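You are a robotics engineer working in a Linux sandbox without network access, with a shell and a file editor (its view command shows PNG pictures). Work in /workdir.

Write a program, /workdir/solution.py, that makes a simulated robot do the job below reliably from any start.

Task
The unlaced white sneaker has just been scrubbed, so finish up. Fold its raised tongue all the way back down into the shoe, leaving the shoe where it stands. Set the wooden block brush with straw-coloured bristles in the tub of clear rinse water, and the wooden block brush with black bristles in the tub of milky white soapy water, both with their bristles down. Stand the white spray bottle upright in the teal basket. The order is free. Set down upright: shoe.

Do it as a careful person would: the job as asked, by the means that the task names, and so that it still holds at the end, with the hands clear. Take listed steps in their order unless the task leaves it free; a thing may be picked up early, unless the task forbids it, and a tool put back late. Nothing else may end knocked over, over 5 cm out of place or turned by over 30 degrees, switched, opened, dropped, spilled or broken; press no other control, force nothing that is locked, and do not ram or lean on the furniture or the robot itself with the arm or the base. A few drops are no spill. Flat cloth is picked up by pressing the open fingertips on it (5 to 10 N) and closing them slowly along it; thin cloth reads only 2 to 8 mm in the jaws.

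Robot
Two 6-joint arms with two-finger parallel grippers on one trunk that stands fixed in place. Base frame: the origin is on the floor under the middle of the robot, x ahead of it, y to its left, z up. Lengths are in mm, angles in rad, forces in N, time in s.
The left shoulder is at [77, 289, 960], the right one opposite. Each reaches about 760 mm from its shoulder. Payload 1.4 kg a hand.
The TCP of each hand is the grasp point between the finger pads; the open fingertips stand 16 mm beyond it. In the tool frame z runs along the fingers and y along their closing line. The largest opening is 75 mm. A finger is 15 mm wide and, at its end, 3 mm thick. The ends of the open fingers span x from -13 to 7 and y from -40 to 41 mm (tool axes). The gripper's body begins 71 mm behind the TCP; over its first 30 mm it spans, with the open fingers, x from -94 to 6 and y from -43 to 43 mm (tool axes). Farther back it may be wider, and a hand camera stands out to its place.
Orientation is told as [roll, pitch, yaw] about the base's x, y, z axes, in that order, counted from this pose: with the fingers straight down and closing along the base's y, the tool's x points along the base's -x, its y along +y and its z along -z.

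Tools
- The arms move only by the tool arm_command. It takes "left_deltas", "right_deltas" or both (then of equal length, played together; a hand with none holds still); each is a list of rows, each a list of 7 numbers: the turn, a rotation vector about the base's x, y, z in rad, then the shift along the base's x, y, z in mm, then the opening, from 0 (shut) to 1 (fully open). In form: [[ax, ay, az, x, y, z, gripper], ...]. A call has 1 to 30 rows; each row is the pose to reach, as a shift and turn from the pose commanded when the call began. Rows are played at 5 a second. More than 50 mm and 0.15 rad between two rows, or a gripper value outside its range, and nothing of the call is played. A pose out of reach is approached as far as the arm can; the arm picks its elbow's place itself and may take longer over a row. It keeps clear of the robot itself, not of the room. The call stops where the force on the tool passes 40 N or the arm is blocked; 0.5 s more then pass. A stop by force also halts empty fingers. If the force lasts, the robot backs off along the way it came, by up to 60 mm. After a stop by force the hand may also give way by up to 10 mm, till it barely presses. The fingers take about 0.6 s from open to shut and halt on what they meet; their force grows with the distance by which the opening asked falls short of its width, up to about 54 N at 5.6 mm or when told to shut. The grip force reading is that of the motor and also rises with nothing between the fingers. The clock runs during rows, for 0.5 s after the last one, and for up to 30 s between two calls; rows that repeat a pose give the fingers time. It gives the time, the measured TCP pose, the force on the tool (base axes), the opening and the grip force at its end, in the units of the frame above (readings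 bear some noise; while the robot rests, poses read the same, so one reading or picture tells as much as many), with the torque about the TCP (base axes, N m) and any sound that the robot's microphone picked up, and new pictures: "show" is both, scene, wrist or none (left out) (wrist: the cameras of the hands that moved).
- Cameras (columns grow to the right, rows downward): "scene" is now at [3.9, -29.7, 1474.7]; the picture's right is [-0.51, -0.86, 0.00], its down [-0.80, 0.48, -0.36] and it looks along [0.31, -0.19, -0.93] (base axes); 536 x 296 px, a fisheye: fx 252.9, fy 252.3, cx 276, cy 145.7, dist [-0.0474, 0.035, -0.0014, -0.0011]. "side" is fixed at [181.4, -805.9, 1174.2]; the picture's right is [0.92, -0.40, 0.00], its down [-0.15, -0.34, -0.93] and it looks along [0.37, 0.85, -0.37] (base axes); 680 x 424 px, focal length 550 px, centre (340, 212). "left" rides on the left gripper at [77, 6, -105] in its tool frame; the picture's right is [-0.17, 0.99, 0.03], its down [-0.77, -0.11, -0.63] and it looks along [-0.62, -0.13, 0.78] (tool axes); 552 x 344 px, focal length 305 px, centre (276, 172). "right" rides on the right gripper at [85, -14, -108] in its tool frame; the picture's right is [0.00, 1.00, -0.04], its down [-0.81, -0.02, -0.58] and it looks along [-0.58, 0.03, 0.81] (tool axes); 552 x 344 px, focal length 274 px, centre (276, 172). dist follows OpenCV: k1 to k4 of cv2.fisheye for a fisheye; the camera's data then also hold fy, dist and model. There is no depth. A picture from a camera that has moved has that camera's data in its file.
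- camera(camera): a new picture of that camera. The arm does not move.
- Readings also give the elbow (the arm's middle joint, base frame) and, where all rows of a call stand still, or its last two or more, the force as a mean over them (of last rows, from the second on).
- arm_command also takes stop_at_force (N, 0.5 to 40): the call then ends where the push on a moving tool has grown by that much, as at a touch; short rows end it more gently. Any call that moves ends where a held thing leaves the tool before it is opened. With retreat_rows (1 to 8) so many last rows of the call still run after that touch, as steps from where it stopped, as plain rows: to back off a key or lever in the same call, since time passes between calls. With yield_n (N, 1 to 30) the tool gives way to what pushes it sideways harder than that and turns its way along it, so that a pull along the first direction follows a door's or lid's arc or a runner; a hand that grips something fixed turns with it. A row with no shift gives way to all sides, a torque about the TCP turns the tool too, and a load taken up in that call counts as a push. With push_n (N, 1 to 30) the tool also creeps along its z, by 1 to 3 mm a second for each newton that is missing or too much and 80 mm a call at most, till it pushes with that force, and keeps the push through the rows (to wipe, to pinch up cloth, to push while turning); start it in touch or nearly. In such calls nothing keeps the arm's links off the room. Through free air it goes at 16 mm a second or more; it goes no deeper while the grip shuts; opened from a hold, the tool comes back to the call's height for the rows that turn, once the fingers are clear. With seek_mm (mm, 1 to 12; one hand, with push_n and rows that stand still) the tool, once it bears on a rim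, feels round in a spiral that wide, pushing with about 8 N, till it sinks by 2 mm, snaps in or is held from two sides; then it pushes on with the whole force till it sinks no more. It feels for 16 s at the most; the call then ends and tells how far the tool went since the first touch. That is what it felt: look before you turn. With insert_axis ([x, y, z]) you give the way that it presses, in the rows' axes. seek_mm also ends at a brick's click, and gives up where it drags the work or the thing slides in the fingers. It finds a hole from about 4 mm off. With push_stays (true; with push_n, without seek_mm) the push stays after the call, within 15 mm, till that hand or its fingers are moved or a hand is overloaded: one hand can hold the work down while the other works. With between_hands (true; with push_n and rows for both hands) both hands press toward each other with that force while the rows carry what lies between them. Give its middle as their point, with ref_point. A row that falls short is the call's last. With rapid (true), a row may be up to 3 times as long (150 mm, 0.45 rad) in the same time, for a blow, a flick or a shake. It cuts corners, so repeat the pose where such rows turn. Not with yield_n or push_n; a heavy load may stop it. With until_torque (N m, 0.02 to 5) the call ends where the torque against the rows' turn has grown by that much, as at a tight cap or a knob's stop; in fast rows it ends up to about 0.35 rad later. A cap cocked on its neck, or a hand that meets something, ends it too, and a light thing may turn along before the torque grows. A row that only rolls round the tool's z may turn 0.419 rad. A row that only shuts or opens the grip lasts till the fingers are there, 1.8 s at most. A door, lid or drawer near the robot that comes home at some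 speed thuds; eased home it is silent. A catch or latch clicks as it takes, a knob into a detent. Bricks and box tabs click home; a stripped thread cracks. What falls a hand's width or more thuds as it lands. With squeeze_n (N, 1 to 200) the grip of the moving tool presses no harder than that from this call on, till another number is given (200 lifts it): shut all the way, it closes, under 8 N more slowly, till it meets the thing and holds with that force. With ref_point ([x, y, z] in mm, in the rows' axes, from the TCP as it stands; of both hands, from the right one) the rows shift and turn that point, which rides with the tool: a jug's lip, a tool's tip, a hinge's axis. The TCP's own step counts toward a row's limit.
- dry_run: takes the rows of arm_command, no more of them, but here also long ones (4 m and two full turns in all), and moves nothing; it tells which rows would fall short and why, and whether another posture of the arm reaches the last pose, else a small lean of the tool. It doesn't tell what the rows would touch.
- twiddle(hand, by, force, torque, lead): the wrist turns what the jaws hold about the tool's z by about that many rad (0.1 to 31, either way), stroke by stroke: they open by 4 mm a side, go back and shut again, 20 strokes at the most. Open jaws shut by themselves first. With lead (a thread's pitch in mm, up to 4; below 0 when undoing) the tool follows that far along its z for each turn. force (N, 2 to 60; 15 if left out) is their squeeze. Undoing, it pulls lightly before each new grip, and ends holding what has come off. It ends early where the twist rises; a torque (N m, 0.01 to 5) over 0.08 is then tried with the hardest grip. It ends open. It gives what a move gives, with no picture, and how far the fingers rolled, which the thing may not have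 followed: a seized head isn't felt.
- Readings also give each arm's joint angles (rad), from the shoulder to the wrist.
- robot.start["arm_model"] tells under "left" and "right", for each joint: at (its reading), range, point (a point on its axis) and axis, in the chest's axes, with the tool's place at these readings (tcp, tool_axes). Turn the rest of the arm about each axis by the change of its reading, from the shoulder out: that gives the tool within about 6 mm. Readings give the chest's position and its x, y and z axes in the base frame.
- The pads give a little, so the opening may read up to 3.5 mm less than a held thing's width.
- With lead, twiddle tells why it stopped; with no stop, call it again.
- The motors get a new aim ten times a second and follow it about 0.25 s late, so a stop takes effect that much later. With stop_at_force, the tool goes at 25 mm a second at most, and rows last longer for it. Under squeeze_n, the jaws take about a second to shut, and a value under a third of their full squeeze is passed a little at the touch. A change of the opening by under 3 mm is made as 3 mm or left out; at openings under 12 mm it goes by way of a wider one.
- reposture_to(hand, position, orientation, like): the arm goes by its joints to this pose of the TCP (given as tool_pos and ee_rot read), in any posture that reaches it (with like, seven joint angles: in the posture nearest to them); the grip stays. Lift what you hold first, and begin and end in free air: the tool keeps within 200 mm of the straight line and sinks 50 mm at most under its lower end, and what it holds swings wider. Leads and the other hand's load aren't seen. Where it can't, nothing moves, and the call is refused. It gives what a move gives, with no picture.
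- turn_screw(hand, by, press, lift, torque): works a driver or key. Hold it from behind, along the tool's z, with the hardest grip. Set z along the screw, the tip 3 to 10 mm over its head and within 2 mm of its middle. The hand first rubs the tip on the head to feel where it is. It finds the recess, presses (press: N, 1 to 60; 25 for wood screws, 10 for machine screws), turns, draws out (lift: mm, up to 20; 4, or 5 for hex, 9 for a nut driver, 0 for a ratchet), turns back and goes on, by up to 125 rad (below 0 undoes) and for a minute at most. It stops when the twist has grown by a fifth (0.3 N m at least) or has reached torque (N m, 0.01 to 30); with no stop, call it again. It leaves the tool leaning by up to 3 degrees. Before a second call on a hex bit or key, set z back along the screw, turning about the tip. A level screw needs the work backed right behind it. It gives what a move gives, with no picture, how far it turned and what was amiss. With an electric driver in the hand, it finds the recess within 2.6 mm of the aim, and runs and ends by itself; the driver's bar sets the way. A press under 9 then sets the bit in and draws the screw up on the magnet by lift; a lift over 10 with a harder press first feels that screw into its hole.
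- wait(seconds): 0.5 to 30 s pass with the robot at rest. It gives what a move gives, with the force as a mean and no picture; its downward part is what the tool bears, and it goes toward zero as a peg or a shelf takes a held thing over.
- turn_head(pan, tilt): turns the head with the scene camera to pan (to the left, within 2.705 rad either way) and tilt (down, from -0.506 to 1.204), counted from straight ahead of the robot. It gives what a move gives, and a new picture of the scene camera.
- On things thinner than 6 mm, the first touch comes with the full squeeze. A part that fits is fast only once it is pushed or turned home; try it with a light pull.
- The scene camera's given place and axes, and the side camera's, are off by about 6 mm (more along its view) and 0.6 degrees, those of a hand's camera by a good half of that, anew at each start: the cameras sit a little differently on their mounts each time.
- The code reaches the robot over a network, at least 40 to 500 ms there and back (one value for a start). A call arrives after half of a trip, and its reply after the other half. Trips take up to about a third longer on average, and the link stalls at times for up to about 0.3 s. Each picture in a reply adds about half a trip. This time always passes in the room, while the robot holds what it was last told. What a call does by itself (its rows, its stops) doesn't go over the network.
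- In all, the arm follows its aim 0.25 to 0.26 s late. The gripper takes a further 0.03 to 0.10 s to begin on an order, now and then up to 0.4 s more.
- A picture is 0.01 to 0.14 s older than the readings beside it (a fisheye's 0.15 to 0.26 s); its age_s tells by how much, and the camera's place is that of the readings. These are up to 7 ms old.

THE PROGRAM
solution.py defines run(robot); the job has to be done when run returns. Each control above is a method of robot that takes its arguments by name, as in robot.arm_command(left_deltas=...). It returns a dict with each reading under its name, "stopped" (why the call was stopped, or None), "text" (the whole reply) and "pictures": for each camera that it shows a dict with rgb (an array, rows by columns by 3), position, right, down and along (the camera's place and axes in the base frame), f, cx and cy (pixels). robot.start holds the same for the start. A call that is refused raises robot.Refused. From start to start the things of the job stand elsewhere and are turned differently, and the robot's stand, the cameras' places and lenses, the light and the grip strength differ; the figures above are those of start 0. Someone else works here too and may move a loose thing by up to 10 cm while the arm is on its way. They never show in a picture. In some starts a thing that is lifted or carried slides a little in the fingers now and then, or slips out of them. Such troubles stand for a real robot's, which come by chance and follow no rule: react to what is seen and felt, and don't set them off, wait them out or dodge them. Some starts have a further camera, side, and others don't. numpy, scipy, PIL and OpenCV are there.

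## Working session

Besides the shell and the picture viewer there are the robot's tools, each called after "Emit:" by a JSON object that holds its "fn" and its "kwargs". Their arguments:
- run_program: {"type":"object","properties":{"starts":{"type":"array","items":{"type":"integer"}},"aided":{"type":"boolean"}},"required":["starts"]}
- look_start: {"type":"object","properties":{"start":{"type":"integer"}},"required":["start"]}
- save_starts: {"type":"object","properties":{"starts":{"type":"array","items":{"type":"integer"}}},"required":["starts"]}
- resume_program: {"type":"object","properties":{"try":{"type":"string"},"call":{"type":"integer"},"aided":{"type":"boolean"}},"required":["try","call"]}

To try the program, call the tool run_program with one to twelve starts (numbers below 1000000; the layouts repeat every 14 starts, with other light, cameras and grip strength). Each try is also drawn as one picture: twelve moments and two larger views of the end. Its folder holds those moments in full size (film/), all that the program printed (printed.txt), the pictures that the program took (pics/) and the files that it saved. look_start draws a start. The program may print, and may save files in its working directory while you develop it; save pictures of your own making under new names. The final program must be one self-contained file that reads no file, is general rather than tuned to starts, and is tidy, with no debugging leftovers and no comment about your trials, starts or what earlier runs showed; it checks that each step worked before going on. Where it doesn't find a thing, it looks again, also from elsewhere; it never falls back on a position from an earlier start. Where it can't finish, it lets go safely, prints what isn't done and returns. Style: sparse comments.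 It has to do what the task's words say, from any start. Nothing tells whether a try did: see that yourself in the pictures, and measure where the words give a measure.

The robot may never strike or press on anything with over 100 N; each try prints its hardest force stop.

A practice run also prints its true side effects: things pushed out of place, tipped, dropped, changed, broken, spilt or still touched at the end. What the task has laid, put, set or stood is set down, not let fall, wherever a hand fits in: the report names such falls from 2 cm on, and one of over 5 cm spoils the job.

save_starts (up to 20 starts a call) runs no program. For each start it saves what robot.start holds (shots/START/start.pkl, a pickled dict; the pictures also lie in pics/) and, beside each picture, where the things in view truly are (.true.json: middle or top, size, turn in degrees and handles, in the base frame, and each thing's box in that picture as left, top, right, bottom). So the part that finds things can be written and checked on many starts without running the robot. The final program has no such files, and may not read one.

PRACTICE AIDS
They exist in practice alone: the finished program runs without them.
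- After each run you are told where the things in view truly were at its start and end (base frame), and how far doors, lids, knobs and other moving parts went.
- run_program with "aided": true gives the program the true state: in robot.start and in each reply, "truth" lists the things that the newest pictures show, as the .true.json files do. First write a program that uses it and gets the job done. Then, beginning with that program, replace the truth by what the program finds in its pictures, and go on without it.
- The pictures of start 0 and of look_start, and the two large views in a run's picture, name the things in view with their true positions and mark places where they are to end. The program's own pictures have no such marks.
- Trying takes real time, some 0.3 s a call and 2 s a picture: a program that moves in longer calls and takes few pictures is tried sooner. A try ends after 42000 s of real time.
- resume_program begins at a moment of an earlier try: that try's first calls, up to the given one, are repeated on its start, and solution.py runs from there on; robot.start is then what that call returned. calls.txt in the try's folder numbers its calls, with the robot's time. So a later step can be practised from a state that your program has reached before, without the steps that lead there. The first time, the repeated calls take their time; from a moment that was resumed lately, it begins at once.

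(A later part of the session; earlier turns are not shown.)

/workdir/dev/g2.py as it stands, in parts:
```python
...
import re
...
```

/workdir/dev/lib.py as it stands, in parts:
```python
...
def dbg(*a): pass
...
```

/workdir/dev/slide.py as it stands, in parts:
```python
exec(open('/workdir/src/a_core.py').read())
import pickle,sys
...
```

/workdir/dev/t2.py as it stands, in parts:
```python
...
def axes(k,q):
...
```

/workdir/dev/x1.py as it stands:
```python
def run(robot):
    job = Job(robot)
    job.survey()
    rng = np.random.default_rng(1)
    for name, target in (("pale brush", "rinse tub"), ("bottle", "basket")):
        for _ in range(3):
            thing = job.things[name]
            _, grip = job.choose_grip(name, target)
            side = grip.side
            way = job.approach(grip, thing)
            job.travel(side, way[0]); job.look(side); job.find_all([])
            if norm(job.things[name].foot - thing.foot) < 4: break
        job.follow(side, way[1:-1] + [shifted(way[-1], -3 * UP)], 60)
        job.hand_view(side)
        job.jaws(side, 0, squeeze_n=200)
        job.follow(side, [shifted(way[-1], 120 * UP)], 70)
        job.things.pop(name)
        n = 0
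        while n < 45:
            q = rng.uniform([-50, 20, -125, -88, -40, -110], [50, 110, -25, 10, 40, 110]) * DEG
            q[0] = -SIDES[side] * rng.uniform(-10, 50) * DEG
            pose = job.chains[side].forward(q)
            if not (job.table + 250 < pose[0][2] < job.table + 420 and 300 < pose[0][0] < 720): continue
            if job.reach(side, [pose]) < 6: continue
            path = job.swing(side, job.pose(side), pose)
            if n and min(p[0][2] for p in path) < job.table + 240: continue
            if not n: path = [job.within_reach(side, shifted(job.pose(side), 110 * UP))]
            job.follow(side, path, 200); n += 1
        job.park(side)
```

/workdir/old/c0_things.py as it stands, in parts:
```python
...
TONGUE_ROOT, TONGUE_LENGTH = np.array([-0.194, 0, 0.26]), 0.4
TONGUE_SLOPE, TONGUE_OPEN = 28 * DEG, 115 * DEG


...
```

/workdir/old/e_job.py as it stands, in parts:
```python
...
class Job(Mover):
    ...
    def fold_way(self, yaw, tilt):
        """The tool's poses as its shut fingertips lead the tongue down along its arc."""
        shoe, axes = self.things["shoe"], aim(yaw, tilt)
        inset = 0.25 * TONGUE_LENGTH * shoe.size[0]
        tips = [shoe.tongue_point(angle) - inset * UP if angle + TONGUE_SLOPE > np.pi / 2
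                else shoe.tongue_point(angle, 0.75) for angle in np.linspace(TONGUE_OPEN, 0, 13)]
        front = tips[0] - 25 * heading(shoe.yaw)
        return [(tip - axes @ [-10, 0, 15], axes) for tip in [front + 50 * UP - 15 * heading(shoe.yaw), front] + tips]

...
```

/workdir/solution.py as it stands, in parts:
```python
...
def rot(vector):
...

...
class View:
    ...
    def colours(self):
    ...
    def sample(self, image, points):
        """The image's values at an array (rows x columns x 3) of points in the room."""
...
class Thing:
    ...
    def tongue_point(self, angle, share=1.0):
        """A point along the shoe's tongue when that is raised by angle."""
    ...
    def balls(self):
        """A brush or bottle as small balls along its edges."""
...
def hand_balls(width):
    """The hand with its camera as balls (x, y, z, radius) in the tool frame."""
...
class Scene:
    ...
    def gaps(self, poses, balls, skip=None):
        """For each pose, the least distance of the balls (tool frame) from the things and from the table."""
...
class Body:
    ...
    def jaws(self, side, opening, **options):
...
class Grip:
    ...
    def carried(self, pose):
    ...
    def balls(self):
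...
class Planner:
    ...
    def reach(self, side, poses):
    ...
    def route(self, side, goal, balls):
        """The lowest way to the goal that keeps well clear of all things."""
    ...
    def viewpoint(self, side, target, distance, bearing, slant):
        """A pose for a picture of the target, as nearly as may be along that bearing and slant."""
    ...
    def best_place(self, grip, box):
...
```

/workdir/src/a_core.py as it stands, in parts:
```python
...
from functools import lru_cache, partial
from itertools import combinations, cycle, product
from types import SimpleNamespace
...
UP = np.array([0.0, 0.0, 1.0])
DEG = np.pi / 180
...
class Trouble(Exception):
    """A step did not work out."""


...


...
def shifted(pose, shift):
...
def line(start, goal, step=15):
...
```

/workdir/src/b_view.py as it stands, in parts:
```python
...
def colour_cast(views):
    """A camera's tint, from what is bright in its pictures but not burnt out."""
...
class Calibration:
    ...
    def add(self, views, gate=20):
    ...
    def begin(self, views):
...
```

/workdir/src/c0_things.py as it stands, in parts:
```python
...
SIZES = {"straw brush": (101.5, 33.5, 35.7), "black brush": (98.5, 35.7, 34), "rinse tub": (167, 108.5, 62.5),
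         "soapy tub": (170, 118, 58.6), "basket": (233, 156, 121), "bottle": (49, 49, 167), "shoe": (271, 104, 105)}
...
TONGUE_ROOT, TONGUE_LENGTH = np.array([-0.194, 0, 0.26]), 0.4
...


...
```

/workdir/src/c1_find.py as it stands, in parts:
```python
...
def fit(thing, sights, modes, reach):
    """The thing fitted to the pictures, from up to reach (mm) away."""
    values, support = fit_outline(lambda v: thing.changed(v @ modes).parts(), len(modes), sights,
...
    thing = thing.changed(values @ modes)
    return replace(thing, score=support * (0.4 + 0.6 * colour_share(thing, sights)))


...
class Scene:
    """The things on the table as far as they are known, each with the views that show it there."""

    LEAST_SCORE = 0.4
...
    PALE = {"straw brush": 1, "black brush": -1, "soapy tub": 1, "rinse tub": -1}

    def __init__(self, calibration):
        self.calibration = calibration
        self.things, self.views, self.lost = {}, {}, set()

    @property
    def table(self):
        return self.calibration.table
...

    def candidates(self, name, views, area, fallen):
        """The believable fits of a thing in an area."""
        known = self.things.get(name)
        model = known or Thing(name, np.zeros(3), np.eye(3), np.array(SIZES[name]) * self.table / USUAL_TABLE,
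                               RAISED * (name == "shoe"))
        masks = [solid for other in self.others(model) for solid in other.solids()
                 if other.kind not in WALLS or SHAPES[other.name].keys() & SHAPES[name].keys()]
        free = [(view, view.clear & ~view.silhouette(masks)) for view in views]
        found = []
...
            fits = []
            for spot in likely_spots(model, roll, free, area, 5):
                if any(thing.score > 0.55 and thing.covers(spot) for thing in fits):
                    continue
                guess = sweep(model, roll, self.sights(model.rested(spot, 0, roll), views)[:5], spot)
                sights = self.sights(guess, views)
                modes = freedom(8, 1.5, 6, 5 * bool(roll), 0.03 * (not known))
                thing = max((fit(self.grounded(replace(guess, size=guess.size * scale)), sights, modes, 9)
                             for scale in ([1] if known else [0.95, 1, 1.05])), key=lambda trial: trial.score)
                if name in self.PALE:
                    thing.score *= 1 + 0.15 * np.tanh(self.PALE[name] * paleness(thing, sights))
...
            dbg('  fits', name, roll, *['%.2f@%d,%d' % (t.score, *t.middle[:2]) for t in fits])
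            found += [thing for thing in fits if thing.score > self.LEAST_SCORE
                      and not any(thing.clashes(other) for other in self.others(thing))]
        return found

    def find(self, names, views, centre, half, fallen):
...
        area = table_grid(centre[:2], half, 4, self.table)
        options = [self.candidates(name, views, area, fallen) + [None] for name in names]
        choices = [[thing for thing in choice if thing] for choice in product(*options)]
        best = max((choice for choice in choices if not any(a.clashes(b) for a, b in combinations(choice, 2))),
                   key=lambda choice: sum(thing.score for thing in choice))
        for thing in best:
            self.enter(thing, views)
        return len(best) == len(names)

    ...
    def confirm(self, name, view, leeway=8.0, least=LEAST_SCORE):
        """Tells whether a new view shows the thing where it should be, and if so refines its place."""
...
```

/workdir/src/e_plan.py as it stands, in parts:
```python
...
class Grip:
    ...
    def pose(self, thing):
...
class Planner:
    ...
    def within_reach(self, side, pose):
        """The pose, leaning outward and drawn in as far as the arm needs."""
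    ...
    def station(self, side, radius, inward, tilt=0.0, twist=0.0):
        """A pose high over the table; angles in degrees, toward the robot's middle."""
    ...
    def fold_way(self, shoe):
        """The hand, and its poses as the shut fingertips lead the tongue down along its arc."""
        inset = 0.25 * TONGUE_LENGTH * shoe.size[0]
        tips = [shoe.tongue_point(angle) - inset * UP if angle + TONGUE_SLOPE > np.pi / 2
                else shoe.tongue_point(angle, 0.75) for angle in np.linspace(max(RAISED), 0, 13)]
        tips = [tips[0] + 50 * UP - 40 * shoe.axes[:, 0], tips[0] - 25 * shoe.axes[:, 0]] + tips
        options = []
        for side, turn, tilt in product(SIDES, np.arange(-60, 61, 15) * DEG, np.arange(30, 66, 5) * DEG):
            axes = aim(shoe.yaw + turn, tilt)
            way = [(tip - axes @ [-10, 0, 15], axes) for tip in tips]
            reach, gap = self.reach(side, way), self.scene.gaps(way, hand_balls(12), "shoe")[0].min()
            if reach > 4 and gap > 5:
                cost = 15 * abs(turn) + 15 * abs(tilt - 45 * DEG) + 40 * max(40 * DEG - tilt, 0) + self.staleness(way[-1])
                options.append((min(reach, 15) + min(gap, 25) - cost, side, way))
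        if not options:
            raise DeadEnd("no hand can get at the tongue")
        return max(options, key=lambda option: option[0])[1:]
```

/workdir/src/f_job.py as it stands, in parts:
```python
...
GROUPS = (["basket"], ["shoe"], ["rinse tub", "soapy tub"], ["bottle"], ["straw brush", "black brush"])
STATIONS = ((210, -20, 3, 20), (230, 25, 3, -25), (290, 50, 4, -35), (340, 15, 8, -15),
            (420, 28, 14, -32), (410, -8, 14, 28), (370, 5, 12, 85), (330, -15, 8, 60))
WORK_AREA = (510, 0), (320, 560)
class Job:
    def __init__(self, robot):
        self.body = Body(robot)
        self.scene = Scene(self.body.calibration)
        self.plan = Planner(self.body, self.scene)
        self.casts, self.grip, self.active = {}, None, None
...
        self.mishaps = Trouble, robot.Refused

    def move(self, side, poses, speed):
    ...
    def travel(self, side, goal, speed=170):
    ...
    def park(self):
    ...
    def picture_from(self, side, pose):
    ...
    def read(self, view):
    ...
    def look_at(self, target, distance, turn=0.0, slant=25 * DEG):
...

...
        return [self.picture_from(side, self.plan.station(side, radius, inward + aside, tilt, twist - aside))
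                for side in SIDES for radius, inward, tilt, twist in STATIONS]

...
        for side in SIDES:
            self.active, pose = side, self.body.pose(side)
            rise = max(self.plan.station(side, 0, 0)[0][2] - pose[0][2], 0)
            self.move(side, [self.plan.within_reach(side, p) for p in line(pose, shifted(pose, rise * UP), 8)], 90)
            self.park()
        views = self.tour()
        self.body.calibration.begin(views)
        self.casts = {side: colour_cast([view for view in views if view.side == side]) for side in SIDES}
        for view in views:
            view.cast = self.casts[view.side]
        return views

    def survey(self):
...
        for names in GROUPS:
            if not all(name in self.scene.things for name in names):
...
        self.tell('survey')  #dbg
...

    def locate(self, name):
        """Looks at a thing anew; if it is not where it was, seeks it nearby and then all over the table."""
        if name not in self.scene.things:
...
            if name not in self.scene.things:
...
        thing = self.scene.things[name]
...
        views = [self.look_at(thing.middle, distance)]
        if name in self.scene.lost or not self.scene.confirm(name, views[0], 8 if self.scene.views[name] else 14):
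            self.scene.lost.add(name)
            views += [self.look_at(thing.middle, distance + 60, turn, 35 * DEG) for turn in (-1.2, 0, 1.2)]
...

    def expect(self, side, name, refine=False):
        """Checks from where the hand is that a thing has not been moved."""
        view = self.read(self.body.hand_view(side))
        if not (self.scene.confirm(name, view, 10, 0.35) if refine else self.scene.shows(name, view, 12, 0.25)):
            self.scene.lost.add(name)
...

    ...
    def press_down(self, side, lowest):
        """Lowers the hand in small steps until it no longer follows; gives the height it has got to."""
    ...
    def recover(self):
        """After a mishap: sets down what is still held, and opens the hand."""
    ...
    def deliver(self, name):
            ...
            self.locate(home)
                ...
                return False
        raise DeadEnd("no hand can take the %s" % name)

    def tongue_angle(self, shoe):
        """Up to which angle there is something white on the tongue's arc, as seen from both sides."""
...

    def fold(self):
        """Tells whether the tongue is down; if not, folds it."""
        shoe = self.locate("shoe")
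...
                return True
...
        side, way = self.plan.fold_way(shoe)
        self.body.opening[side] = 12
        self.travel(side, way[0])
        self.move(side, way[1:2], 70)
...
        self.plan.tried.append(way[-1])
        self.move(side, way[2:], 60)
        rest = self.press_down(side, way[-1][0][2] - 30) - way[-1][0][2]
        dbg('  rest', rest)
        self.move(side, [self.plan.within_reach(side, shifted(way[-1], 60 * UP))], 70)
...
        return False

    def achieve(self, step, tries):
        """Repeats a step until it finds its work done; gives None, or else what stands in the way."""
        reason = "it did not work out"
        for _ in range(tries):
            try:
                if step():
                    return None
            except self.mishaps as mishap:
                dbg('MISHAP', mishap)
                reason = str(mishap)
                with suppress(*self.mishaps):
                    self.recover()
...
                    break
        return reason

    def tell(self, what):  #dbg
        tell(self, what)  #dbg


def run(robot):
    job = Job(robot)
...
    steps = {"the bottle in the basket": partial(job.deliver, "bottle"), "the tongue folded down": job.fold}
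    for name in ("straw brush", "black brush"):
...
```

```bash
cd /workdir && export OMP_NUM_THREADS=1 OPENBLAS_NUM_THREADS=1 && cat > dev/ed.py <<'E'
def sub(p,*pairs):
    p='/workdir/src/'+p;s=open(p).read()
    for a,b in zip(pairs[::2],pairs[1::2]):
        assert s.count(a)==1,(s.count(a),a)
        s=s.replace(a,b)
    open(p,'w').write(s)
def between(p,a,b,new):
    p='/workdir/src/'+p;s=open(p).read();i=s.index(a);j=s.index(b,i) if b else len(s)
    open(p,'w').write(s[:i]+new+s[j:])
E
python3 - <<'E'
exec(open('/workdir/dev/ed.py').read())
sub('c1_find.py','''np.geomspace(reach, 4 if thing.kind == "shoe" else 2.5, 6))''','''np.geomspace(reach, 4 if thing.kind == "shoe" or len(sights) < 2 else 2.5, 6))''',
'''                fits.append(thing)
''','''                fits.append(replace(thing, score=thing.score * (0.9 if roll else 1)))
''')
sub('a_core.py','''    """A step did not work out."""
''','''    """A step did not work out."""


class DeadEnd(Trouble):
    """A step did not work out, and repeating it at once would not help."""
''')
between('f_job.py','    def tour(','    def expect(','''    def tour(self):
        """Pictures of the whole table, from other places each time."""
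        aside = next(self.asides)
        return [self.picture_from(side, self.plan.station(side, radius, inward + aside, tilt, twist - aside))
                for side in SIDES for radius, inward, tilt, twist in STATIONS]

    def calibrate(self):
        for side in SIDES:
            self.active, pose = side, self.body.pose(side)
            rise = max(self.plan.station(side, 0, 0)[0][2] - pose[0][2], 0)
            self.move(side, [self.plan.within_reach(side, p) for p in line(pose, shifted(pose, rise * UP), 8)], 90)
            self.park()
        views = self.tour()
        self.body.calibration.begin(views)
        self.casts = {side: colour_cast([view for view in views if view.side == side]) for side in SIDES}
        for view in views:
            view.cast = self.casts[view.side]
        return views

    def survey(self):
        """Looks over the table; tells whether all things are known."""
        again = bool(self.casts)
        views = [self.read(view) for view in self.tour()] if again else self.calibrate()
        for names in GROUPS:
            if not all(name in self.scene.things for name in names):
                self.scene.find(names, views, *WORK_AREA, fallen=again)
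        self.tell('survey')  #dbg
        return self.scene.things.keys() == SIZES.keys()

    def locate(self, name):
        """Looks at a thing anew; if it is not where it was, seeks it nearby and then all over the table."""
        if name not in self.scene.things:
            self.survey()
            if name not in self.scene.things:
                raise DeadEnd("the %s was not found" % name)
        thing = self.scene.things[name]
        distance = 230 + thing.size.max() / 3
        views = [self.look_at(thing.middle, distance)]
        if name in self.scene.lost or not self.scene.confirm(name, views[0], 8 if self.scene.views[name] else 14):
            self.scene.lost.add(name)
            views += [self.look_at(thing.middle, distance + 60, turn, 35 * DEG) for turn in (-1.2, 0, 1.2)]
            if not self.scene.find([name], views, thing.middle, 200, fallen=True):
                views += [self.read(view) for view in self.tour()]
                if not self.scene.find([name], views, *WORK_AREA, fallen=True):
                    raise DeadEnd("the %s was not found again" % name)
        self.tell(name)  #dbg
        return self.scene.things[name]

''')
between('f_job.py','    def fold(self)','    def tell(','''    def fold(self):
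        """Tells whether the tongue is down; if not, folds it."""
        shoe = self.locate("shoe")
        if shoe.tongue == FOLDED:
            if self.tongue_angle(shoe) < 27 * DEG:
                return True
            shoe.tongue = RAISED
        side, way = self.plan.fold_way(shoe)
        self.body.opening[side] = 12
        self.travel(side, way[0])
        self.move(side, way[1:2], 70)
        self.expect(side, "shoe")
        self.plan.tried.append(way[-1])
        self.move(side, way[2:], 60)
        rest = self.press_down(side, way[-1][0][2] - 30) - way[-1][0][2]
        dbg('  rest', rest)
        self.move(side, [self.plan.within_reach(side, shifted(way[-1], 60 * UP))], 70)
        shoe.tongue = FOLDED
        return False

    def achieve(self, step, tries):
        """Repeats a step until it finds its work done; gives None, or else what stands in the way."""
        reason = "it did not work out"
        for _ in range(tries):
            try:
                if step():
                    return None
            except self.mishaps as mishap:
                dbg('MISHAP', mishap)
                reason = str(mishap)
                with suppress(*self.mishaps):
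                    self.recover()
                if isinstance(mishap, DeadEnd):
                    break
        return reason

''')
sub('f_job.py','''ROLLS = {"brush": np.radians([0, 90, 180]), "bottle": np.radians([0, 30, 60, 90])}
''','','''        self.mishaps = Trouble''','''        self.asides = cycle((0, -18, 9, -9))
        self.mishaps = Trouble''','    job.survey()\n','    job.achieve(job.survey, 3)\n',
'raise Trouble("no hand can take','raise DeadEnd("no hand can take')
sub('a_core.py','combinations, product','combinations, cycle, product')
sub('c0_things.py','''TONGUE_SLOPE, TONGUE_OPEN = 28 * DEG, 115 * DEG
''','''TONGUE_SLOPE, FOLDED, RAISED = 28 * DEG, (0.0,), (90 * DEG, 115 * DEG)
''')
sub('e_plan.py','np.linspace(TONGUE_OPEN, 0, 13)','np.linspace(max(RAISED), 0, 13)','raise Trouble("no hand can get','raise DeadEnd("no hand can get')
sub('c1_find.py','(90 * DEG, TONGUE_OPEN) * (name','RAISED * (name','def candidates(self, name, views, area, rolls)','def candidates(self, name, views, area, fallen)',
'        for roll in rolls:\n','        for roll in np.radians([0] + self.ROLLS.get(model.kind, []) * fallen):\n',
'half, rolls=(0.0,)):','half, fallen):','views, area, rolls) + [None]','views, area, fallen) + [None]',
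'''    PALE = {''','''    ROLLS = {"brush": [90, 180], "bottle": [30, 60, 90]}
    PALE = {''',
'"""Seeks the things round a centre, all at once; tells whether all were found."""','"""Seeks the things round a centre, with fallen also as toppled over; tells whether all were found."""')
E
sh dev/build.sh; python3 dev/g2.py runs/009_start1 | grep brush
```

```text
straw brush 18 0.6394764750188641 0.5935554373600854 [-0.9  1.6 -0.6]
straw brush 10 0.6397848299643556 0.5935554373600854 [-0.9  1.6 -0.6]
straw brush 6 0.6400702423417772 0.5935554373600854 [-0.9  1.6 -0.6]
black brush 18 0.7076036544130221 0.9566757956912169 [ 0.5  2.7 -1. ]
black brush 10 0.7150875879645059 0.9598051899462754 [ 0.1  2.7 -0.9]
black brush 6 0.7416638392250496 0.962123996072031 [-0.9  2.6 -0.9]
```

Emit:
{"fn": "run_program", "kwargs": {"starts": [4,9], "aided": true}}

```text
start 4: the program ran to its end; ended at 337 s after 160 calls; force stops 0; side effects: none; picture: runs/010_start4/film.png
truly, at the start (base frame, mm): sneaker tongue middle [489.0, 113.0, 799.0], turned to 112.8 degrees (shut 0.0, open 115.0); pale shoe brush middle [500.0, -203.0, 705.0], turned -89.0 degrees; rinse box top [678.0, -138.0, 692.0], turned -67.0 degrees; black bristle brush middle [526.0, -92.0, 703.0], turned -2.0 degrees; suds box top [685.0, -7.0, 692.0], turned -84.0 degrees; shoe cleaner bottle middle [443.0, 300.0, 754.0], turned 146.0 degrees; shoe cleaner spray button middle [443.0, 300.0, 839.0], slid to -0.0 (shut 0.0, open 5.0); shoe cleaner spray top middle [443.0, 300.0, 817.0], turned 146.0 degrees; unlaced white sneaker middle [585.0, 115.0, 738.0], turned -179.0 degrees; teal basket middle [628.0, 304.0, 745.0], turned -88.0 degrees
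truly, at the end (base frame, mm): sneaker tongue middle [596.0, 115.0, 780.0], turned to -0.0 degrees (shut 0.0, open 115.0); pale shoe brush middle [684.0, -140.0, 709.0], turned -157.0 degrees; rinse box top [678.0, -138.0, 692.0], turned -67.0 degrees; black bristle brush middle [690.0, 0.0, 708.0], turned 6.0 degrees; suds box top [685.0, -7.0, 692.0], turned -84.0 degrees; shoe cleaner bottle middle [630.0, 301.0, 757.0], turned 154.0 degrees
truly, parts that move: sneaker tongue turns from 0 (shut) to 115 (open) degrees: 112.8 at the start, -0 to 112.8 on the way, -0 at the end; shoe cleaner spray button slides from 0 (shut) to 5 (open) mm: -0 at the start, -0 to -0 on the way, -0 at the end

start 9: the program ran to its end; ended at 428 s after 195 calls; force stops 0; side effects: none; picture: runs/010_start9/film.png
truly, at the start (base frame, mm): sneaker tongue middle [454.0, 55.0, 902.0], turned to 94.9 degrees (shut 0.0, open 115.0); pale shoe brush middle [383.0, -231.0, 784.0], turned 3.0 degrees; rinse box top [623.0, -254.0, 769.0], turned -78.0 degrees; black bristle brush middle [402.0, -46.0, 783.0], turned 8.0 degrees; suds box top [622.0, -98.0, 769.0], turned 82.0 degrees; shoe cleaner bottle middle [387.0, 297.0, 838.0], turned -105.0 degrees; basket top [586.0, 272.0, 769.0], turned 16.0 degrees; shoe cleaner spray top middle [387.0, 297.0, 909.0], turned -105.0 degrees; shoe cleaner spray button middle [387.0, 297.0, 933.0], slid to -0.0 (shut 0.0, open 6.0); teal basket middle [586.0, 272.0, 830.0], turned 16.0 degrees; rinse water box middle [623.0, -254.0, 799.0], turned -78.0 degrees; black trainer middle [627.0, -486.0, 820.0], turned 88.0 degrees; unlaced white sneaker middle [544.0, 53.0, 820.0], turned 178.0 degrees; soapy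 water box middle [622.0, -98.0, 797.0], turned 82.0 degrees; black trainer middle [745.0, -470.0, 820.0], turned 91.0 degrees
truly, at the end (base frame, mm): sneaker tongue middle [556.0, 52.0, 867.0], turned to -0.0 degrees (shut 0.0, open 115.0); pale shoe brush middle [625.0, -256.0, 789.0], turned 12.0 degrees; rinse box top [623.0, -254.0, 769.0], turned -78.0 degrees; black bristle brush middle [625.0, -96.0, 788.0], turned -8.0 degrees; suds box top [622.0, -98.0, 769.0], turned 82.0 degrees; shoe cleaner bottle middle [590.0, 271.0, 842.0], turned -106.0 degrees; basket top [586.0, 272.0, 769.0], turned 16.0 degrees
truly, parts that move: sneaker tongue turns from 0 (shut) to 115 (open) degrees: 94.9 at the start, -0 to 94.9 on the way, -0 at the end; shoe cleaner spray button slides from 0 (shut) to 6 (open) mm: -0 at the start, -0 to -0 on the way, -0 at the end
```

```bash
cd /workdir && for d in runs/010_start4 runs/010_start9; do echo == $d; cat $d/printed.txt; grep -v "^   #\|^AT" $d/dbg.txt | cut -c1-170; done
```

```text
== runs/010_start4
  fits basket 0.00 0.70@627,301 0.70@627,302
  fits shoe 0.00 0.65@584,113 0.16@336,-455 0.16@329,-352 0.26@651,-85 0.26@730,-14
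  fits rinse tub 0.00 0.81@675,-140 0.47@676,-9 0.09@359,-508 0.09@358,-508
  fits soapy tub 0.00 0.48@675,-140 0.88@683,-9 0.14@836,-129 0.11@357,-548 0.48@675,-140
  fits bottle 0.00 0.61@443,299 0.16@335,-549 0.19@623,-138 0.09@298,-434 0.02@810,-83
  fits straw brush 0.00 1.02@497,-204 0.85@523,-93 0.19@227,333
  fits black brush 0.00 0.74@496,-204 0.95@523,-93 0.10@216,303
  shows basket 0.81 [ 0.3 -0.3  0.3] 0.37
  shows bottle 0.65 [-0.6  0.7  0.3] -0.06
grip bottle basket 67.22 left 0.61 28.86 84.49 116.12 44.67
  shows bottle 0.58 [-0.3  0.2 -0.5] -0.40
  shows bottle 0.58 [-0.6  0.6 -0.1] -0.38
  shows bottle 0.59 [-2.5  0.9  0.5] 0.06
  shows basket 0.76 [ 3.2  0.7 -0.8] -0.43
  load 0.45 [-3.5 -1.   0.2] -0.81
  rest 0.15
  shows bottle 0.50 [-2.3 -2.3  0. ] -0.23
  shows shoe 0.58 [1.3 0.4 0.2] -0.36
  shows shoe 0.61 [ 5.  -0.7  0.6] -0.46
  rest 6.85
  shows shoe 0.52 [-0.7 -0.8 -0.2] -1.22
  tongue [9 9 9 9 5 5 2 2 1 1 6 6 3 3 2 2 2 1 2 5 5 4 4 4 2] [7 8 9 9 2 0 0 0 0 0 0 0 0 0 0 0 0 0 0 0 0 0 1 1 2]
  shows rinse tub 0.73 [ 0.8 -0.9  0.3] -0.03
  shows straw brush 0.82 [ 0.4 -0.7 -0. ] -0.07
grip straw brush rinse tub 42.11 right [0.7 0. ] 34.00 65.09 68.97 21.54
  shows straw brush 0.85 [ 0.1  1.2 -0.4] 0.05
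  shows straw brush 0.86 [-0.5  3.7  0.3] 0.03
  shows straw brush 0.83 [-0.6  3.2  0.5] 0.07
  shows rinse tub 0.61 [-4.5 -0.3 -0.4] 0.12
  load 0.51 [2.3 1.  0.5] -0.07
  rest -2.56
  shows straw brush 0.53 [9.7 2.2 0.1] 0.08
  shows soapy tub 0.93 [ 1.2 -0.2 -1.2] -0.35
  shows black brush 0.78 [ 1.  -0.5 -0.4] -0.38
grip black brush soapy tub 34.01 right [0.9 0.2] 34.00 68.74 143.47 18.83
  shows black brush 0.79 [ 2.6 -0.3  0.3] 0.18
  shows black brush 0.69 [ 2.1 -2.2 -0. ] -0.40
  shows black brush 0.38 [-3.2 -1.9 -0.1] 0.24
  shows soapy tub 0.88 [ 3.3 -2.9 -1.3] -0.13
  load 0.32 [-0.1 -0.  -0.9] -0.29
  rest -2.10
  shows black brush 0.72 [ 2.5  4.5 -1.1] -0.37
  shows bottle 0.53 [ 0.1 -1.1 -0.2] -0.10
  shows shoe 0.52 [-0.7 -1.2 -0.2] -0.80
  tongue [9 9 9 9 7 5 4 2 1 2 7 7 5 5 3 3 3 1 2 5 5 4 4 4 2] [7 9 9 9 0 0 0 0 0 0 0 0 0 0 0 0 0 0 0 0 0 0 1 2 2]
  shows straw brush 0.55 [-3.5 -2.3 -0.8] -0.03
  shows black brush 0.73 [ 0.2 -0.  -1.1] -0.09
cpu 47.78
== runs/010_start9
  fits basket 0.00 0.68@581,270 0.23@556,220 0.07@685,255
  fits shoe 0.00 0.21@673,-226 0.58@543,51 0.26@584,-177 0.09@473,478 0.17@578,-21
  fits rinse tub 0.00 0.68@621,-253 0.10@478,109 0.31@590,-78 0.42@337,610 0.16@340,213
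  fits soapy tub 0.00 0.26@620,-256 0.76@619,-97 0.08@439,474 0.28@614,-255 0.20@780,-206
  fits bottle 0.00 0.56@385,295 0.19@391,558 0.16@263,-599 0.14@571,-290 0.12@256,501
  fits straw brush 0.00 1.00@383,-231 0.83@400,-45
  fits black brush 0.00 0.80@383,-231 1.03@400,-45
  shows basket 0.73 [ 0.6 -3.   0.1] 0.22
  shows bottle 0.62 [-0.6  0.5  0.3] 0.08
grip bottle basket 66.53 left 0.52 23.42 49.88 111.53 44.67
  shows bottle 0.59 [-0.8 -0.3 -0.5] 0.42
  shows bottle 0.59 [ 0.1 -0.1 -0.3] -0.07
  shows bottle 0.57 [-0.4  0.5  0.2] 0.28
  shows basket 0.77 [ 7.1 -1.  -0.6] -0.60
  load 0.41 [-0.9  0.3 -1. ] -0.63
  rest -3.04
  shows bottle 0.48 [1.7 0.1 0.2] -0.78
  shows shoe 0.52 [2.2 0.4 0.2] -0.70
  shows shoe 0.59 [ 5.5 -0.3  0.3] -0.72
  rest 5.62
  shows shoe 0.47 [-2.7 -0.9 -0.1] -0.70
  tongue [9 9 9 9 8 7 5 4 3 6 3 7 7 6 7 5 3 4 3 0 0 1 3 3 3] [9 9 9 8 2 0 0 0 0 0 0 0 0 0 0 0 0 0 0 0 0 1 2 2 3]
  shows rinse tub 0.75 [-0.1 -1.5  1.3] -0.47
  shows straw brush 0.83 [-0.3 -0.6  0.3] -0.34
grip straw brush rinse tub 47.86 right [0.4 0. ] 34.00 95.22 109.10 25.19
  shows straw brush 0.00 [0.  0.1 0. ] 0.01
MISHAP the straw brush is not where it was
  shows rinse tub 0.79 [-0.6  0.1  1.1] -0.02
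  fits straw brush 0.00 1.01@372,-324 0.19@544,-276 0.23@565,-143
  fits straw brush 1.57 0.49@374,-322 0.48@377,-344 0.31@354,-325 0.23@408,-320 0.49@375,-344
  fits straw brush 3.14 0.32@382,-330 0.28@357,-333 0.28@388,-330 0.14@379,-341 0.09@427,-293
grip straw brush rinse tub 47.80 right [0.4 0. ] 34.00 109.38 98.25 25.13
  shows straw brush 0.86 [ 0.5  0.1 -0. ] -0.12
  shows straw brush 0.87 [0.7 0.1 0. ] -0.27
  shows straw brush 0.88 [0.7 0.3 0.2] -0.37
MISHAP stopped in row 7 (right hand): the held thing left the tool; the commanded pose is now the measured one
  shows rinse tub 0.69 [-2.8 -0.4  0.7] 0.03
  fits straw brush 0.00 1.02@370,-318 1.02@370,-318 0.45@320,-328
  fits straw brush 1.57 0.49@376,-339 0.48@377,-339 0.34@359,-320 0.28@399,-312 0.48@368,-298
  fits straw brush 3.14 0.27@375,-321 0.28@385,-319 0.23@367,-322 0.25@373,-321 0.15@568,-303
grip straw brush rinse tub 47.74 right [0.4 0. ] 34.00 114.03 98.16 25.08
  shows straw brush 0.82 [0.6 0.  0.1] -0.14
  shows straw brush 0.84 [ 0.8  0.  -0. ] -0.10
  shows straw brush 0.84 [ 0.9 -0.  -0.1] -0.08
  load 0.71 [ 1.5  0.3 -4.4] -2.17
  rest -0.40
  shows straw brush 0.69 [-1.1 -1.4 -0.9] 0.11
  shows soapy tub 0.83 [ 1.3 -0.2  0.6] -0.43
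  shows black brush 0.87 [ 0.5 -0.2  0.1] -0.28
grip black brush soapy tub 48.45 right [0.5 0.1] 34.00 20.15 162.31 28.49
  shows black brush 0.78 [ 0.  -0.1  0.4] 0.08
  shows black brush 0.79 [0.5 0.  0.2] 0.08
  shows black brush 0.78 [ 1.  -0.   0.2] -0.09
  load 0.61 [-0.8  0.3 -5.3] 2.99
  rest -3.84
  shows black brush 0.64 [ 2.4  1.9 -1.3] 0.31
  shows bottle 0.47 [-1.1  0.1 -0.3] -0.45
  shows shoe 0.48 [-2.1 -0.6 -0.1] -0.59
  tongue [9 9 9 9 8 8 7 5 6 5 1 8 5 5 7 6 4 5 6 5 4 4 6 8 7] [9 9 9 9 2 0 0 0 0 0 0 0 0 0 0 0 0 0 0 0 0 1 2 2 3]
  shows straw brush 0.68 [-0.1  0.2 -0.8] -0.09
  shows black brush 0.67 [ 0.2  0.2 -1.3] -0.06
cpu 77.88
```

```bash
cd /workdir && export OMP_NUM_THREADS=1 OPENBLAS_NUM_THREADS=1 && python3 - <<'E'
exec(open('/workdir/dev/ed.py').read())
between('f_job.py','    def tongue_angle(','    def fold(','''    def tongue_down(self, shoe):
        """Looks across the shoe, until all the upper part of the tongue's arc has been seen to be empty."""
        arc = np.array([[shoe.tongue_point(angle, share) for share in np.linspace(0.6, 0.8, 5)]
                        for angle in np.arange(30, 121, 5) * DEG])
        white = 1.0
        for slant, side in product((45, 30), ("right", "left")):
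            bearing = shoe.yaw - SIDES[side] * np.sign(np.cos(shoe.yaw)) * np.pi / 2
            pose = self.plan.viewpoint(side, shoe.tongue_point(50 * DEG, 0.5), 290, bearing, slant * DEG)
            view = self.read(self.picture_from(side, pose))
            hidden = 1 - view.sample(view.clear, arc)
            white = np.minimum(white, np.maximum(view.sample(view.colours().looks["grey"], arc), hidden))
            dbg('  tongue', side, slant, (white.mean(1) * 9).astype(int))
            if white.mean(1).max() < 0.45:
                return True
        return False

''')
sub('f_job.py','if self.tongue_angle(shoe) < 27 * DEG:','if self.tongue_down(shoe):',
'''        side, way = self.plan.fold_way(shoe)
''','''        if PROBE: self.tongue_down(shoe)  #dbg
        side, way = self.plan.fold_way(shoe)
''',
'''        shoe.tongue = FOLDED
''','''        if rest > 18:
            raise Trouble("the tongue did not go all the way down")
        shoe.tongue = FOLDED
''')
E
sed -i 's/^_LOG=\[\]/_LOG=[];PROBE=False/' dev/harness.py
cat > dev/sabotage.py <<'E'
# ---- practice only: lets things fall, to exercise the recovery
_set_down=Job.set_down;_done=set()
def _sab(self,box):
    g=self.grip;n=g.thing.name;side=g.side
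    if n in _done or n not in VICTIMS: return _set_down(self,box)
    _done.add(n);rng=np.random.default_rng(int(abs(sum(self.body.robot.start['left_tool_pos']))*1000)+len(_done)+SEED)
    p=self.body.pose(side)
    if n=='bottle' or rng.random()<CARRY:
        over=self.plan.within_reach(side,shifted(self.plan.best_place(g,box)[1],(box.size[2]+26)*UP))
        way=self.plan.route(side,over,np.vstack([hand_balls(0),g.balls()]));f=rng.uniform(*SHARE)
        self.move(side,way[:max(int(len(way)*f),1)],110);dbg('SABOTAGE',n,f,g.carried(self.body.pose(side)).foot)
        if n=='bottle':
            p=self.body.pose(side);self.move(side,[(p[0],p[1]@rot([0,rng.choice([-1,1])*LEAN*DEG,0]))],110)
    else:
        a=rng.uniform(45,65)*DEG;ax=g.thing.axes[:,0]
        c=[(p[0]+rng.uniform(70,100)*UP,rot(ax*s*a)@p[1]) for s in(1,-1)]
        q=max(c,key=lambda q:min(self.plan.reach(side,[q]),self.scene.gaps([q],hand_balls(75))[0][0]))
        self.move(side,[(q[0],p[1]),q],110);dbg('SABOTAGE',n,a/DEG)
    self.body.jaws(side,g.width+15);self.body.jaws(side,0)
    raise Trouble('sabotage')
Job.set_down=_sab
E
cat > dev/build.sh <<'E'
cd /workdir; cat $(ls src/*.py) dev/harness.py > solution.py
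if [ -n "$1" ]; then case "$1" in *VICTIMS*) cat dev/sabotage.py >> solution.py;; esac; echo "$1" >> solution.py; fi
python3 -m py_compile solution.py
E
cat > dev/s.sh <<'E'
for d in "$@"; do echo "== $d"; cat $d/printed.txt; grep -v "^   #\|^AT\|^  fits\|^  shows\|^  load\|^  rest" $d/dbg.txt | cut -c1-150; done
E
sh dev/build.sh "PROBE=True;VICTIMS=list(HOMES);SEED=0;CARRY=0;SHARE=(.2,.6);LEAN=12"
```

```text
(no output)
```

Emit:
{"fn": "run_program", "kwargs": {"starts": [0,2,3], "aided": true}}

```text
start 0: the program ran to its end; ended at 592 s after 252 calls; force stops 0; side effects: scrub brush tipped; scrub brush was dropped, not set down; picture: runs/011_start0/film.png
truly, at the start (base frame, mm): sneaker tongue middle [507.0, -7.0, 830.0], turned to 96.9 degrees (shut 0.0, open 115.0); pale shoe brush middle [418.0, -286.0, 721.0], turned -123.0 degrees; rinse box top [632.0, -304.0, 708.0], turned -111.0 degrees; black bristle brush middle [407.0, -46.0, 720.0], turned -56.0 degrees; suds box top [662.0, -164.0, 708.0], turned -81.0 degrees; shoe cleaner bottle middle [507.0, 78.0, 772.0], turned 17.0 degrees; shoe cleaner spray button middle [507.0, 78.0, 860.0], slid to -0.0 (shut 0.0, open 5.0); shoe cleaner spray top middle [507.0, 78.0, 837.0], turned 17.0 degrees; unlaced white sneaker middle [591.0, -17.0, 756.0], turned 173.0 degrees; teal basket middle [661.0, 161.0, 763.0], turned -78.0 degrees; soapy water box middle [662.0, -164.0, 731.0], turned -81.0 degrees
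truly, at the end (base frame, mm): sneaker tongue middle [601.0, -19.0, 799.0], turned to -0.0 degrees (shut 0.0, open 115.0); pale shoe brush middle [506.0, -308.0, 721.0], turned -153.0 degrees; rinse box top [633.0, -304.0, 708.0], turned -111.0 degrees; black bristle brush middle [637.0, -301.0, 724.0], turned -21.0 degrees; suds box top [662.0, -164.0, 708.0], turned -81.0 degrees; shoe cleaner bottle middle [682.0, 159.0, 776.0], turned -101.0 degrees; basket top [661.0, 161.0, 709.0], turned -78.0 degrees
truly, parts that move: sneaker tongue turns from 0 (shut) to 115 (open) degrees: 96.9 at the start, -0 to 96.9 on the way, -0 at the end; shoe cleaner spray button slides from 0 (shut) to 5 (open) mm: -0 at the start, -0 to -0 on the way, -0 at the end
Not done: the black brush in the soapy tub (no hand can take the black brush).

start 2: the program ran to its end; ended at 794 s after 293 calls; force stops 0; side effects: scrub brush tipped; black brush tipped; black bristle brush was let fall 3 cm into its place; picture: runs/011_start2/film.png
truly, at the start (base frame, mm): sneaker tongue middle [497.0, -19.0, 916.0], turned to 100.4 degrees (shut 0.0, open 115.0); pale shoe brush middle [514.0, -273.0, 800.0], turned -154.0 degrees; rinse box top [707.0, -296.0, 784.0], turned -85.0 degrees; black bristle brush middle [465.0, -196.0, 799.0], turned 72.0 degrees; suds box top [697.0, -138.0, 784.0], turned -91.0 degrees; shoe cleaner bottle middle [398.0, 243.0, 854.0], turned 9.0 degrees; shoe cleaner spray top middle [398.0, 243.0, 927.0], turned 9.0 degrees; shoe cleaner spray button middle [398.0, 243.0, 952.0], slid to -0.0 (shut 0.0, open 6.0); teal basket middle [661.0, 218.0, 846.0], turned 95.0 degrees; rinse water box middle [707.0, -296.0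, 815.0], turned -85.0 degrees; unlaced white sneaker middle [593.0, 0.0, 836.0], turned -169.0 degrees; soapy water box middle [697.0, -138.0, 813.0], turned -91.0 degrees; black trainer middle [726.0, -534.0, 836.0], turned 98.0 degrees
truly, at the end (base frame, mm): sneaker tongue middle [604.0, 2.0, 885.0], turned to -0.0 degrees (shut 0.0, open 115.0); pale shoe brush middle [713.0, -295.0, 802.0], turned -175.0 degrees; rinse box top [707.0, -296.0, 784.0], turned -85.0 degrees; black bristle brush middle [549.0, -235.0, 799.0], turned 35.0 degrees; suds box top [697.0, -138.0, 784.0], turned -91.0 degrees; shoe cleaner bottle middle [660.0, 216.0, 858.0], turned 18.0 degrees
truly, parts that move: sneaker tongue turns from 0 (shut) to 115 (open) degrees: 100.4 at the start, -0 to 100.4 on the way, -0 at the end; shoe cleaner spray button slides from 0 (shut) to 6 (open) mm: -0 at the start, -0 to -0 on the way, -0 at the end
Not done: the straw brush in the rinse tub (no hand can take the straw brush).
Not done: the black brush in the soapy tub (no hand can take the black brush).

start 3: the program ran to its end; ended at 1275 s after 518 calls; force stops 0; side effects: black brush tipped; black brush was dropped, not set down; black bristle brush was let fall 7 cm into its place; picture: runs/011_start3/film.png
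truly, at the start (base frame, mm): sneaker tongue middle [414.0, -30.0, 911.0], turned to 100.4 degrees (shut 0.0, open 115.0); pale shoe brush middle [329.0, -333.0, 794.0], turned -23.0 degrees; rinse box top [548.0, -170.0, 780.0], turned -87.0 degrees; black bristle brush middle [340.0, -223.0, 793.0], turned -148.0 degrees; suds box top [538.0, -330.0, 780.0], turned 75.0 degrees; shoe cleaner bottle middle [335.0, 133.0, 850.0], turned 92.0 degrees; basket top [597.0, 217.0, 780.0], turned -10.0 degrees; soapy water box middle [538.0, -330.0, 806.0], turned 75.0 degrees; shoe cleaner spray top middle [335.0, 133.0, 922.0], turned 92.0 degrees; shoe cleaner spray button middle [335.0, 133.0, 947.0], slid to -0.0 (shut 0.0, open 6.0); rinse water box middle [548.0, -170.0, 808.0], turned -87.0 degrees; teal basket middle [597.0, 217.0, 841.0], turned -10.0 degrees; black trainer middle [532.0, -564.0, 832.0], turned 84.0 degrees; unlaced white sneaker middle [508.0, -6.0, 832.0], turned -166.0 degrees; black trainer middle [651.0, -567.0, 832.0], turned 86.0 degrees
truly, at the end (base frame, mm): sneaker tongue middle [520.0, -4.0, 880.0], turned to -0.0 degrees (shut 0.0, open 115.0); pale shoe brush middle [551.0, -170.0, 798.0], turned 3.0 degrees; rinse box top [548.0, -170.0, 780.0], turned -87.0 degrees; black bristle brush middle [392.0, -317.0, 793.0], turned -157.0 degrees; suds box top [538.0, -330.0, 780.0], turned 75.0 degrees; shoe cleaner bottle middle [602.0, 238.0, 854.0], turned -173.0 degrees; black trainer middle [532.0, -564.0, 832.0], turned 84.0 degrees; soapy water box middle [538.0, -330.0, 806.0], turned 75.0 degrees
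truly, parts that move: sneaker tongue turns from 0 (shut) to 115 (open) degrees: 100.4 at the start, -0 to 100.7 on the way, -0 at the end; shoe cleaner spray button slides from 0 (shut) to 6 (open) mm: -0 at the start, -0 to 4.6 on the way, -0 at the end
Not done: the black brush in the soapy tub (the black brush was not found again).
```

```bash
cd /workdir && sh dev/s.sh runs/011_start*
```

```text
== runs/011_start0
Not done: the black brush in the soapy tub (no hand can take the black brush).
grip bottle basket 65.57 left 0.61 27.87 25.38 86.80 44.67
SABOTAGE bottle 0.33 [499.1  76.8 840.8]
MISHAP sabotage
grip bottle basket -inf
grip bottle None -inf
MISHAP no hand can take the bottle
  tongue right 45 [0 0 0 0 0 0 0 0 0 0 1 9 9 9 6 3 2 2 4]
  tongue left 45 [0 0 0 0 0 0 0 0 0 0 1 9 9 9 6 3 2 2 3]
  tongue right 30 [0 0 0 0 0 0 0 0 0 0 1 9 9 9 6 3 2 2 3]
  tongue left 30 [0 0 0 0 0 0 0 0 0 0 1 9 9 9 6 2 2 2 3]
  tongue right 45 [0 0 0 0 0 0 0 0 0 0 0 0 2 3 2 1 1 1 4]
grip straw brush rinse tub 43.91 right [0.5 0. ] 34.00 81.56 129.61 21.95
MISHAP the straw brush is not where it was
grip straw brush rinse tub 43.87 right [0.5 0. ] 34.00 92.52 132.83 21.90
SABOTAGE straw brush 59.57
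MISHAP sabotage
grip straw brush rinse tub -inf
grip straw brush None -inf
MISHAP no hand can take the straw brush
grip black brush soapy tub 46.46 right [0.6 0. ] 34.00 41.80 137.60 25.19
SABOTAGE black brush 63.10
MISHAP sabotage
grip black brush None -inf
MISHAP no hand can take the black brush
grip bottle basket 27.65 left 1.31 27.47 11.72 53.03 20.83
  tongue right 45 [0 0 0 0 0 0 0 0 0 0 0 0 2 2 1 0 1 0 0]
grip straw brush rinse tub 44.05 right [0.5 0. ] 34.00 47.53 152.16 22.08
grip black brush None -inf
MISHAP no hand can take the black brush
cpu 122.99
== runs/011_start2
Not done: the straw brush in the rinse tub (no hand can take the straw brush).
Not done: the black brush in the soapy tub (no hand can take the black brush).
grip bottle basket 66.46 left 0.70 22.44 136.12 87.94 44.67
SABOTAGE bottle 0.35 [439.5 239.4 903.9]
MISHAP sabotage
grip bottle basket 66.39 left 0.70 22.57 123.28 95.21 44.67
MISHAP the basket is not where it was
grip bottle basket 66.55 left 0.70 22.52 161.27 75.82 44.67
  tongue right 45 [0 0 0 0 0 0 0 0 0 2 3 8 9 9 9 9 7 3 5]
  tongue left 45 [0 0 0 0 0 0 0 0 0 2 1 8 9 9 9 9 7 2 5]
  tongue right 30 [0 0 0 0 0 0 0 0 0 2 1 4 9 9 9 7 5 2 4]
  tongue left 30 [0 0 0 0 0 0 0 0 0 2 1 4 9 9 9 7 5 2 4]
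  tongue right 45 [0 0 0 0 0 0 0 0 0 1 2 1 2 3 4 4 3 1 3]
  tongue left 45 [0 0 0 0 0 0 0 0 0 1 0 0 0 0 0 0 0 0 2]
grip straw brush rinse tub 33.13 right [0.8 0. ] 22.00 10.77 139.94 23.37
SABOTAGE straw brush 49.70
MISHAP sabotage
grip straw brush rinse tub 43.29 right [0.8 0. ] 34.00 28.63 110.63 23.41
grip black brush soapy tub 46.43 right [0.8 0. ] 34.00 83.92 102.23 26.56
SABOTAGE black brush 51.44
MISHAP sabotage
grip black brush None 58.21 right [0.4 0.5] 32.00 21.76 108.99 37.64
MISHAP stopped in row 7 (right hand): the held thing left the tool; the commanded pose is now the measured one
grip black brush None -inf
MISHAP no hand can take the black brush
  tongue right 45 [0 0 0 0 0 0 0 0 0 1 1 1 2 3 3 4 3 1 3]
  tongue left 45 [0 0 0 0 0 0 0 0 0 0 0 1 1 0 0 1 2 1 3]
grip straw brush None -inf
MISHAP no hand can take the straw brush
grip black brush None -inf
MISHAP no hand can take the black brush
cpu 129.36
== runs/011_start3
Not done: the black brush in the soapy tub (the black brush was not found again).
grip bottle basket 66.74 left 0.61 23.21 86.31 96.09 44.17
SABOTAGE bottle 0.32 [339.  137.6 899.8]
MISHAP sabotage
grip bottle basket -inf
grip bottle None 67.35 left -0.79 23.07 16.19 83.95 48.83
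MISHAP the bottle did not come down as it should
grip bottle basket 56.11 left 0.87 23.10 48.08 61.78 40.54
  tongue right 45 [6 6 4 3 3 4 2 1 2 3 2 6 9 9 9 9 8 4 3]
  tongue left 45 [6 6 4 3 3 4 2 1 1 1 2 6 9 9 9 9 8 4 3]
  tongue right 30 [1 2 2 3 3 3 2 1 0 0 1 6 9 9 9 9 7 4 3]
  tongue left 30 [1 2 2 1 2 2 2 1 0 0 1 6 9 9 9 9 7 4 3]
  tongue right 45 [5 5 5 2 3 3 3 1 1 2 2 2 2 2 0 0 1 1 2]
  tongue left 45 [5 5 5 2 3 3 2 1 1 1 1 0 1 0 0 0 0 0 0]
  tongue right 30 [1 1 1 2 3 3 2 1 0 0 0 0 0 0 0 0 0 0 0]
grip straw brush rinse tub 47.60 right [0.4 0. ] 34.00 34.98 74.46 24.94
SABOTAGE straw brush 47.41
MISHAP sabotage
grip straw brush None 49.87 right [6.2 0.3] 27.58 11.27 112.14 33.93
MISHAP no place to set the straw brush down
grip straw brush None 49.79 right [6.2 0.3] 27.57 11.17 112.21 33.95
MISHAP no place to set the straw brush down
grip straw brush None 49.84 right [6.2 0.3] 27.56 11.11 112.30 34.06
MISHAP no place to set the straw brush down
grip straw brush None 49.87 right [6.2 0.3] 27.55 11.31 112.01 33.89
grip straw brush rinse tub 47.99 right [0.4 0. ] 34.00 38.46 94.20 25.32
grip black brush soapy tub 51.08 right [0.4 0. ] 34.00 65.85 86.23 28.41
SABOTAGE black brush 64.52
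MISHAP sabotage
MISHAP the black brush was not found again
  tongue right 45 [5 5 6 2 4 3 3 1 1 2 3 1 2 3 1 1 0 1 2]
  tongue left 45 [5 5 5 2 4 3 3 1 1 0 1 1 2 2 1 1 0 0 1]
  tongue right 30 [1 1 0 1 4 3 2 1 0 0 1 0 1 2 1 0 0 0 1]
  tongue left 30 [1 1 0 1 1 2 2 1 0 0 1 0 1 1 1 0 0 0 1]
grip black brush soapy tub -inf
grip black brush None 62.65 left [0.4 0. ] 34.00 270.43 112.97 39.98
MISHAP the black brush is not where it was
MISHAP the black brush was not found again
cpu 343.30
```

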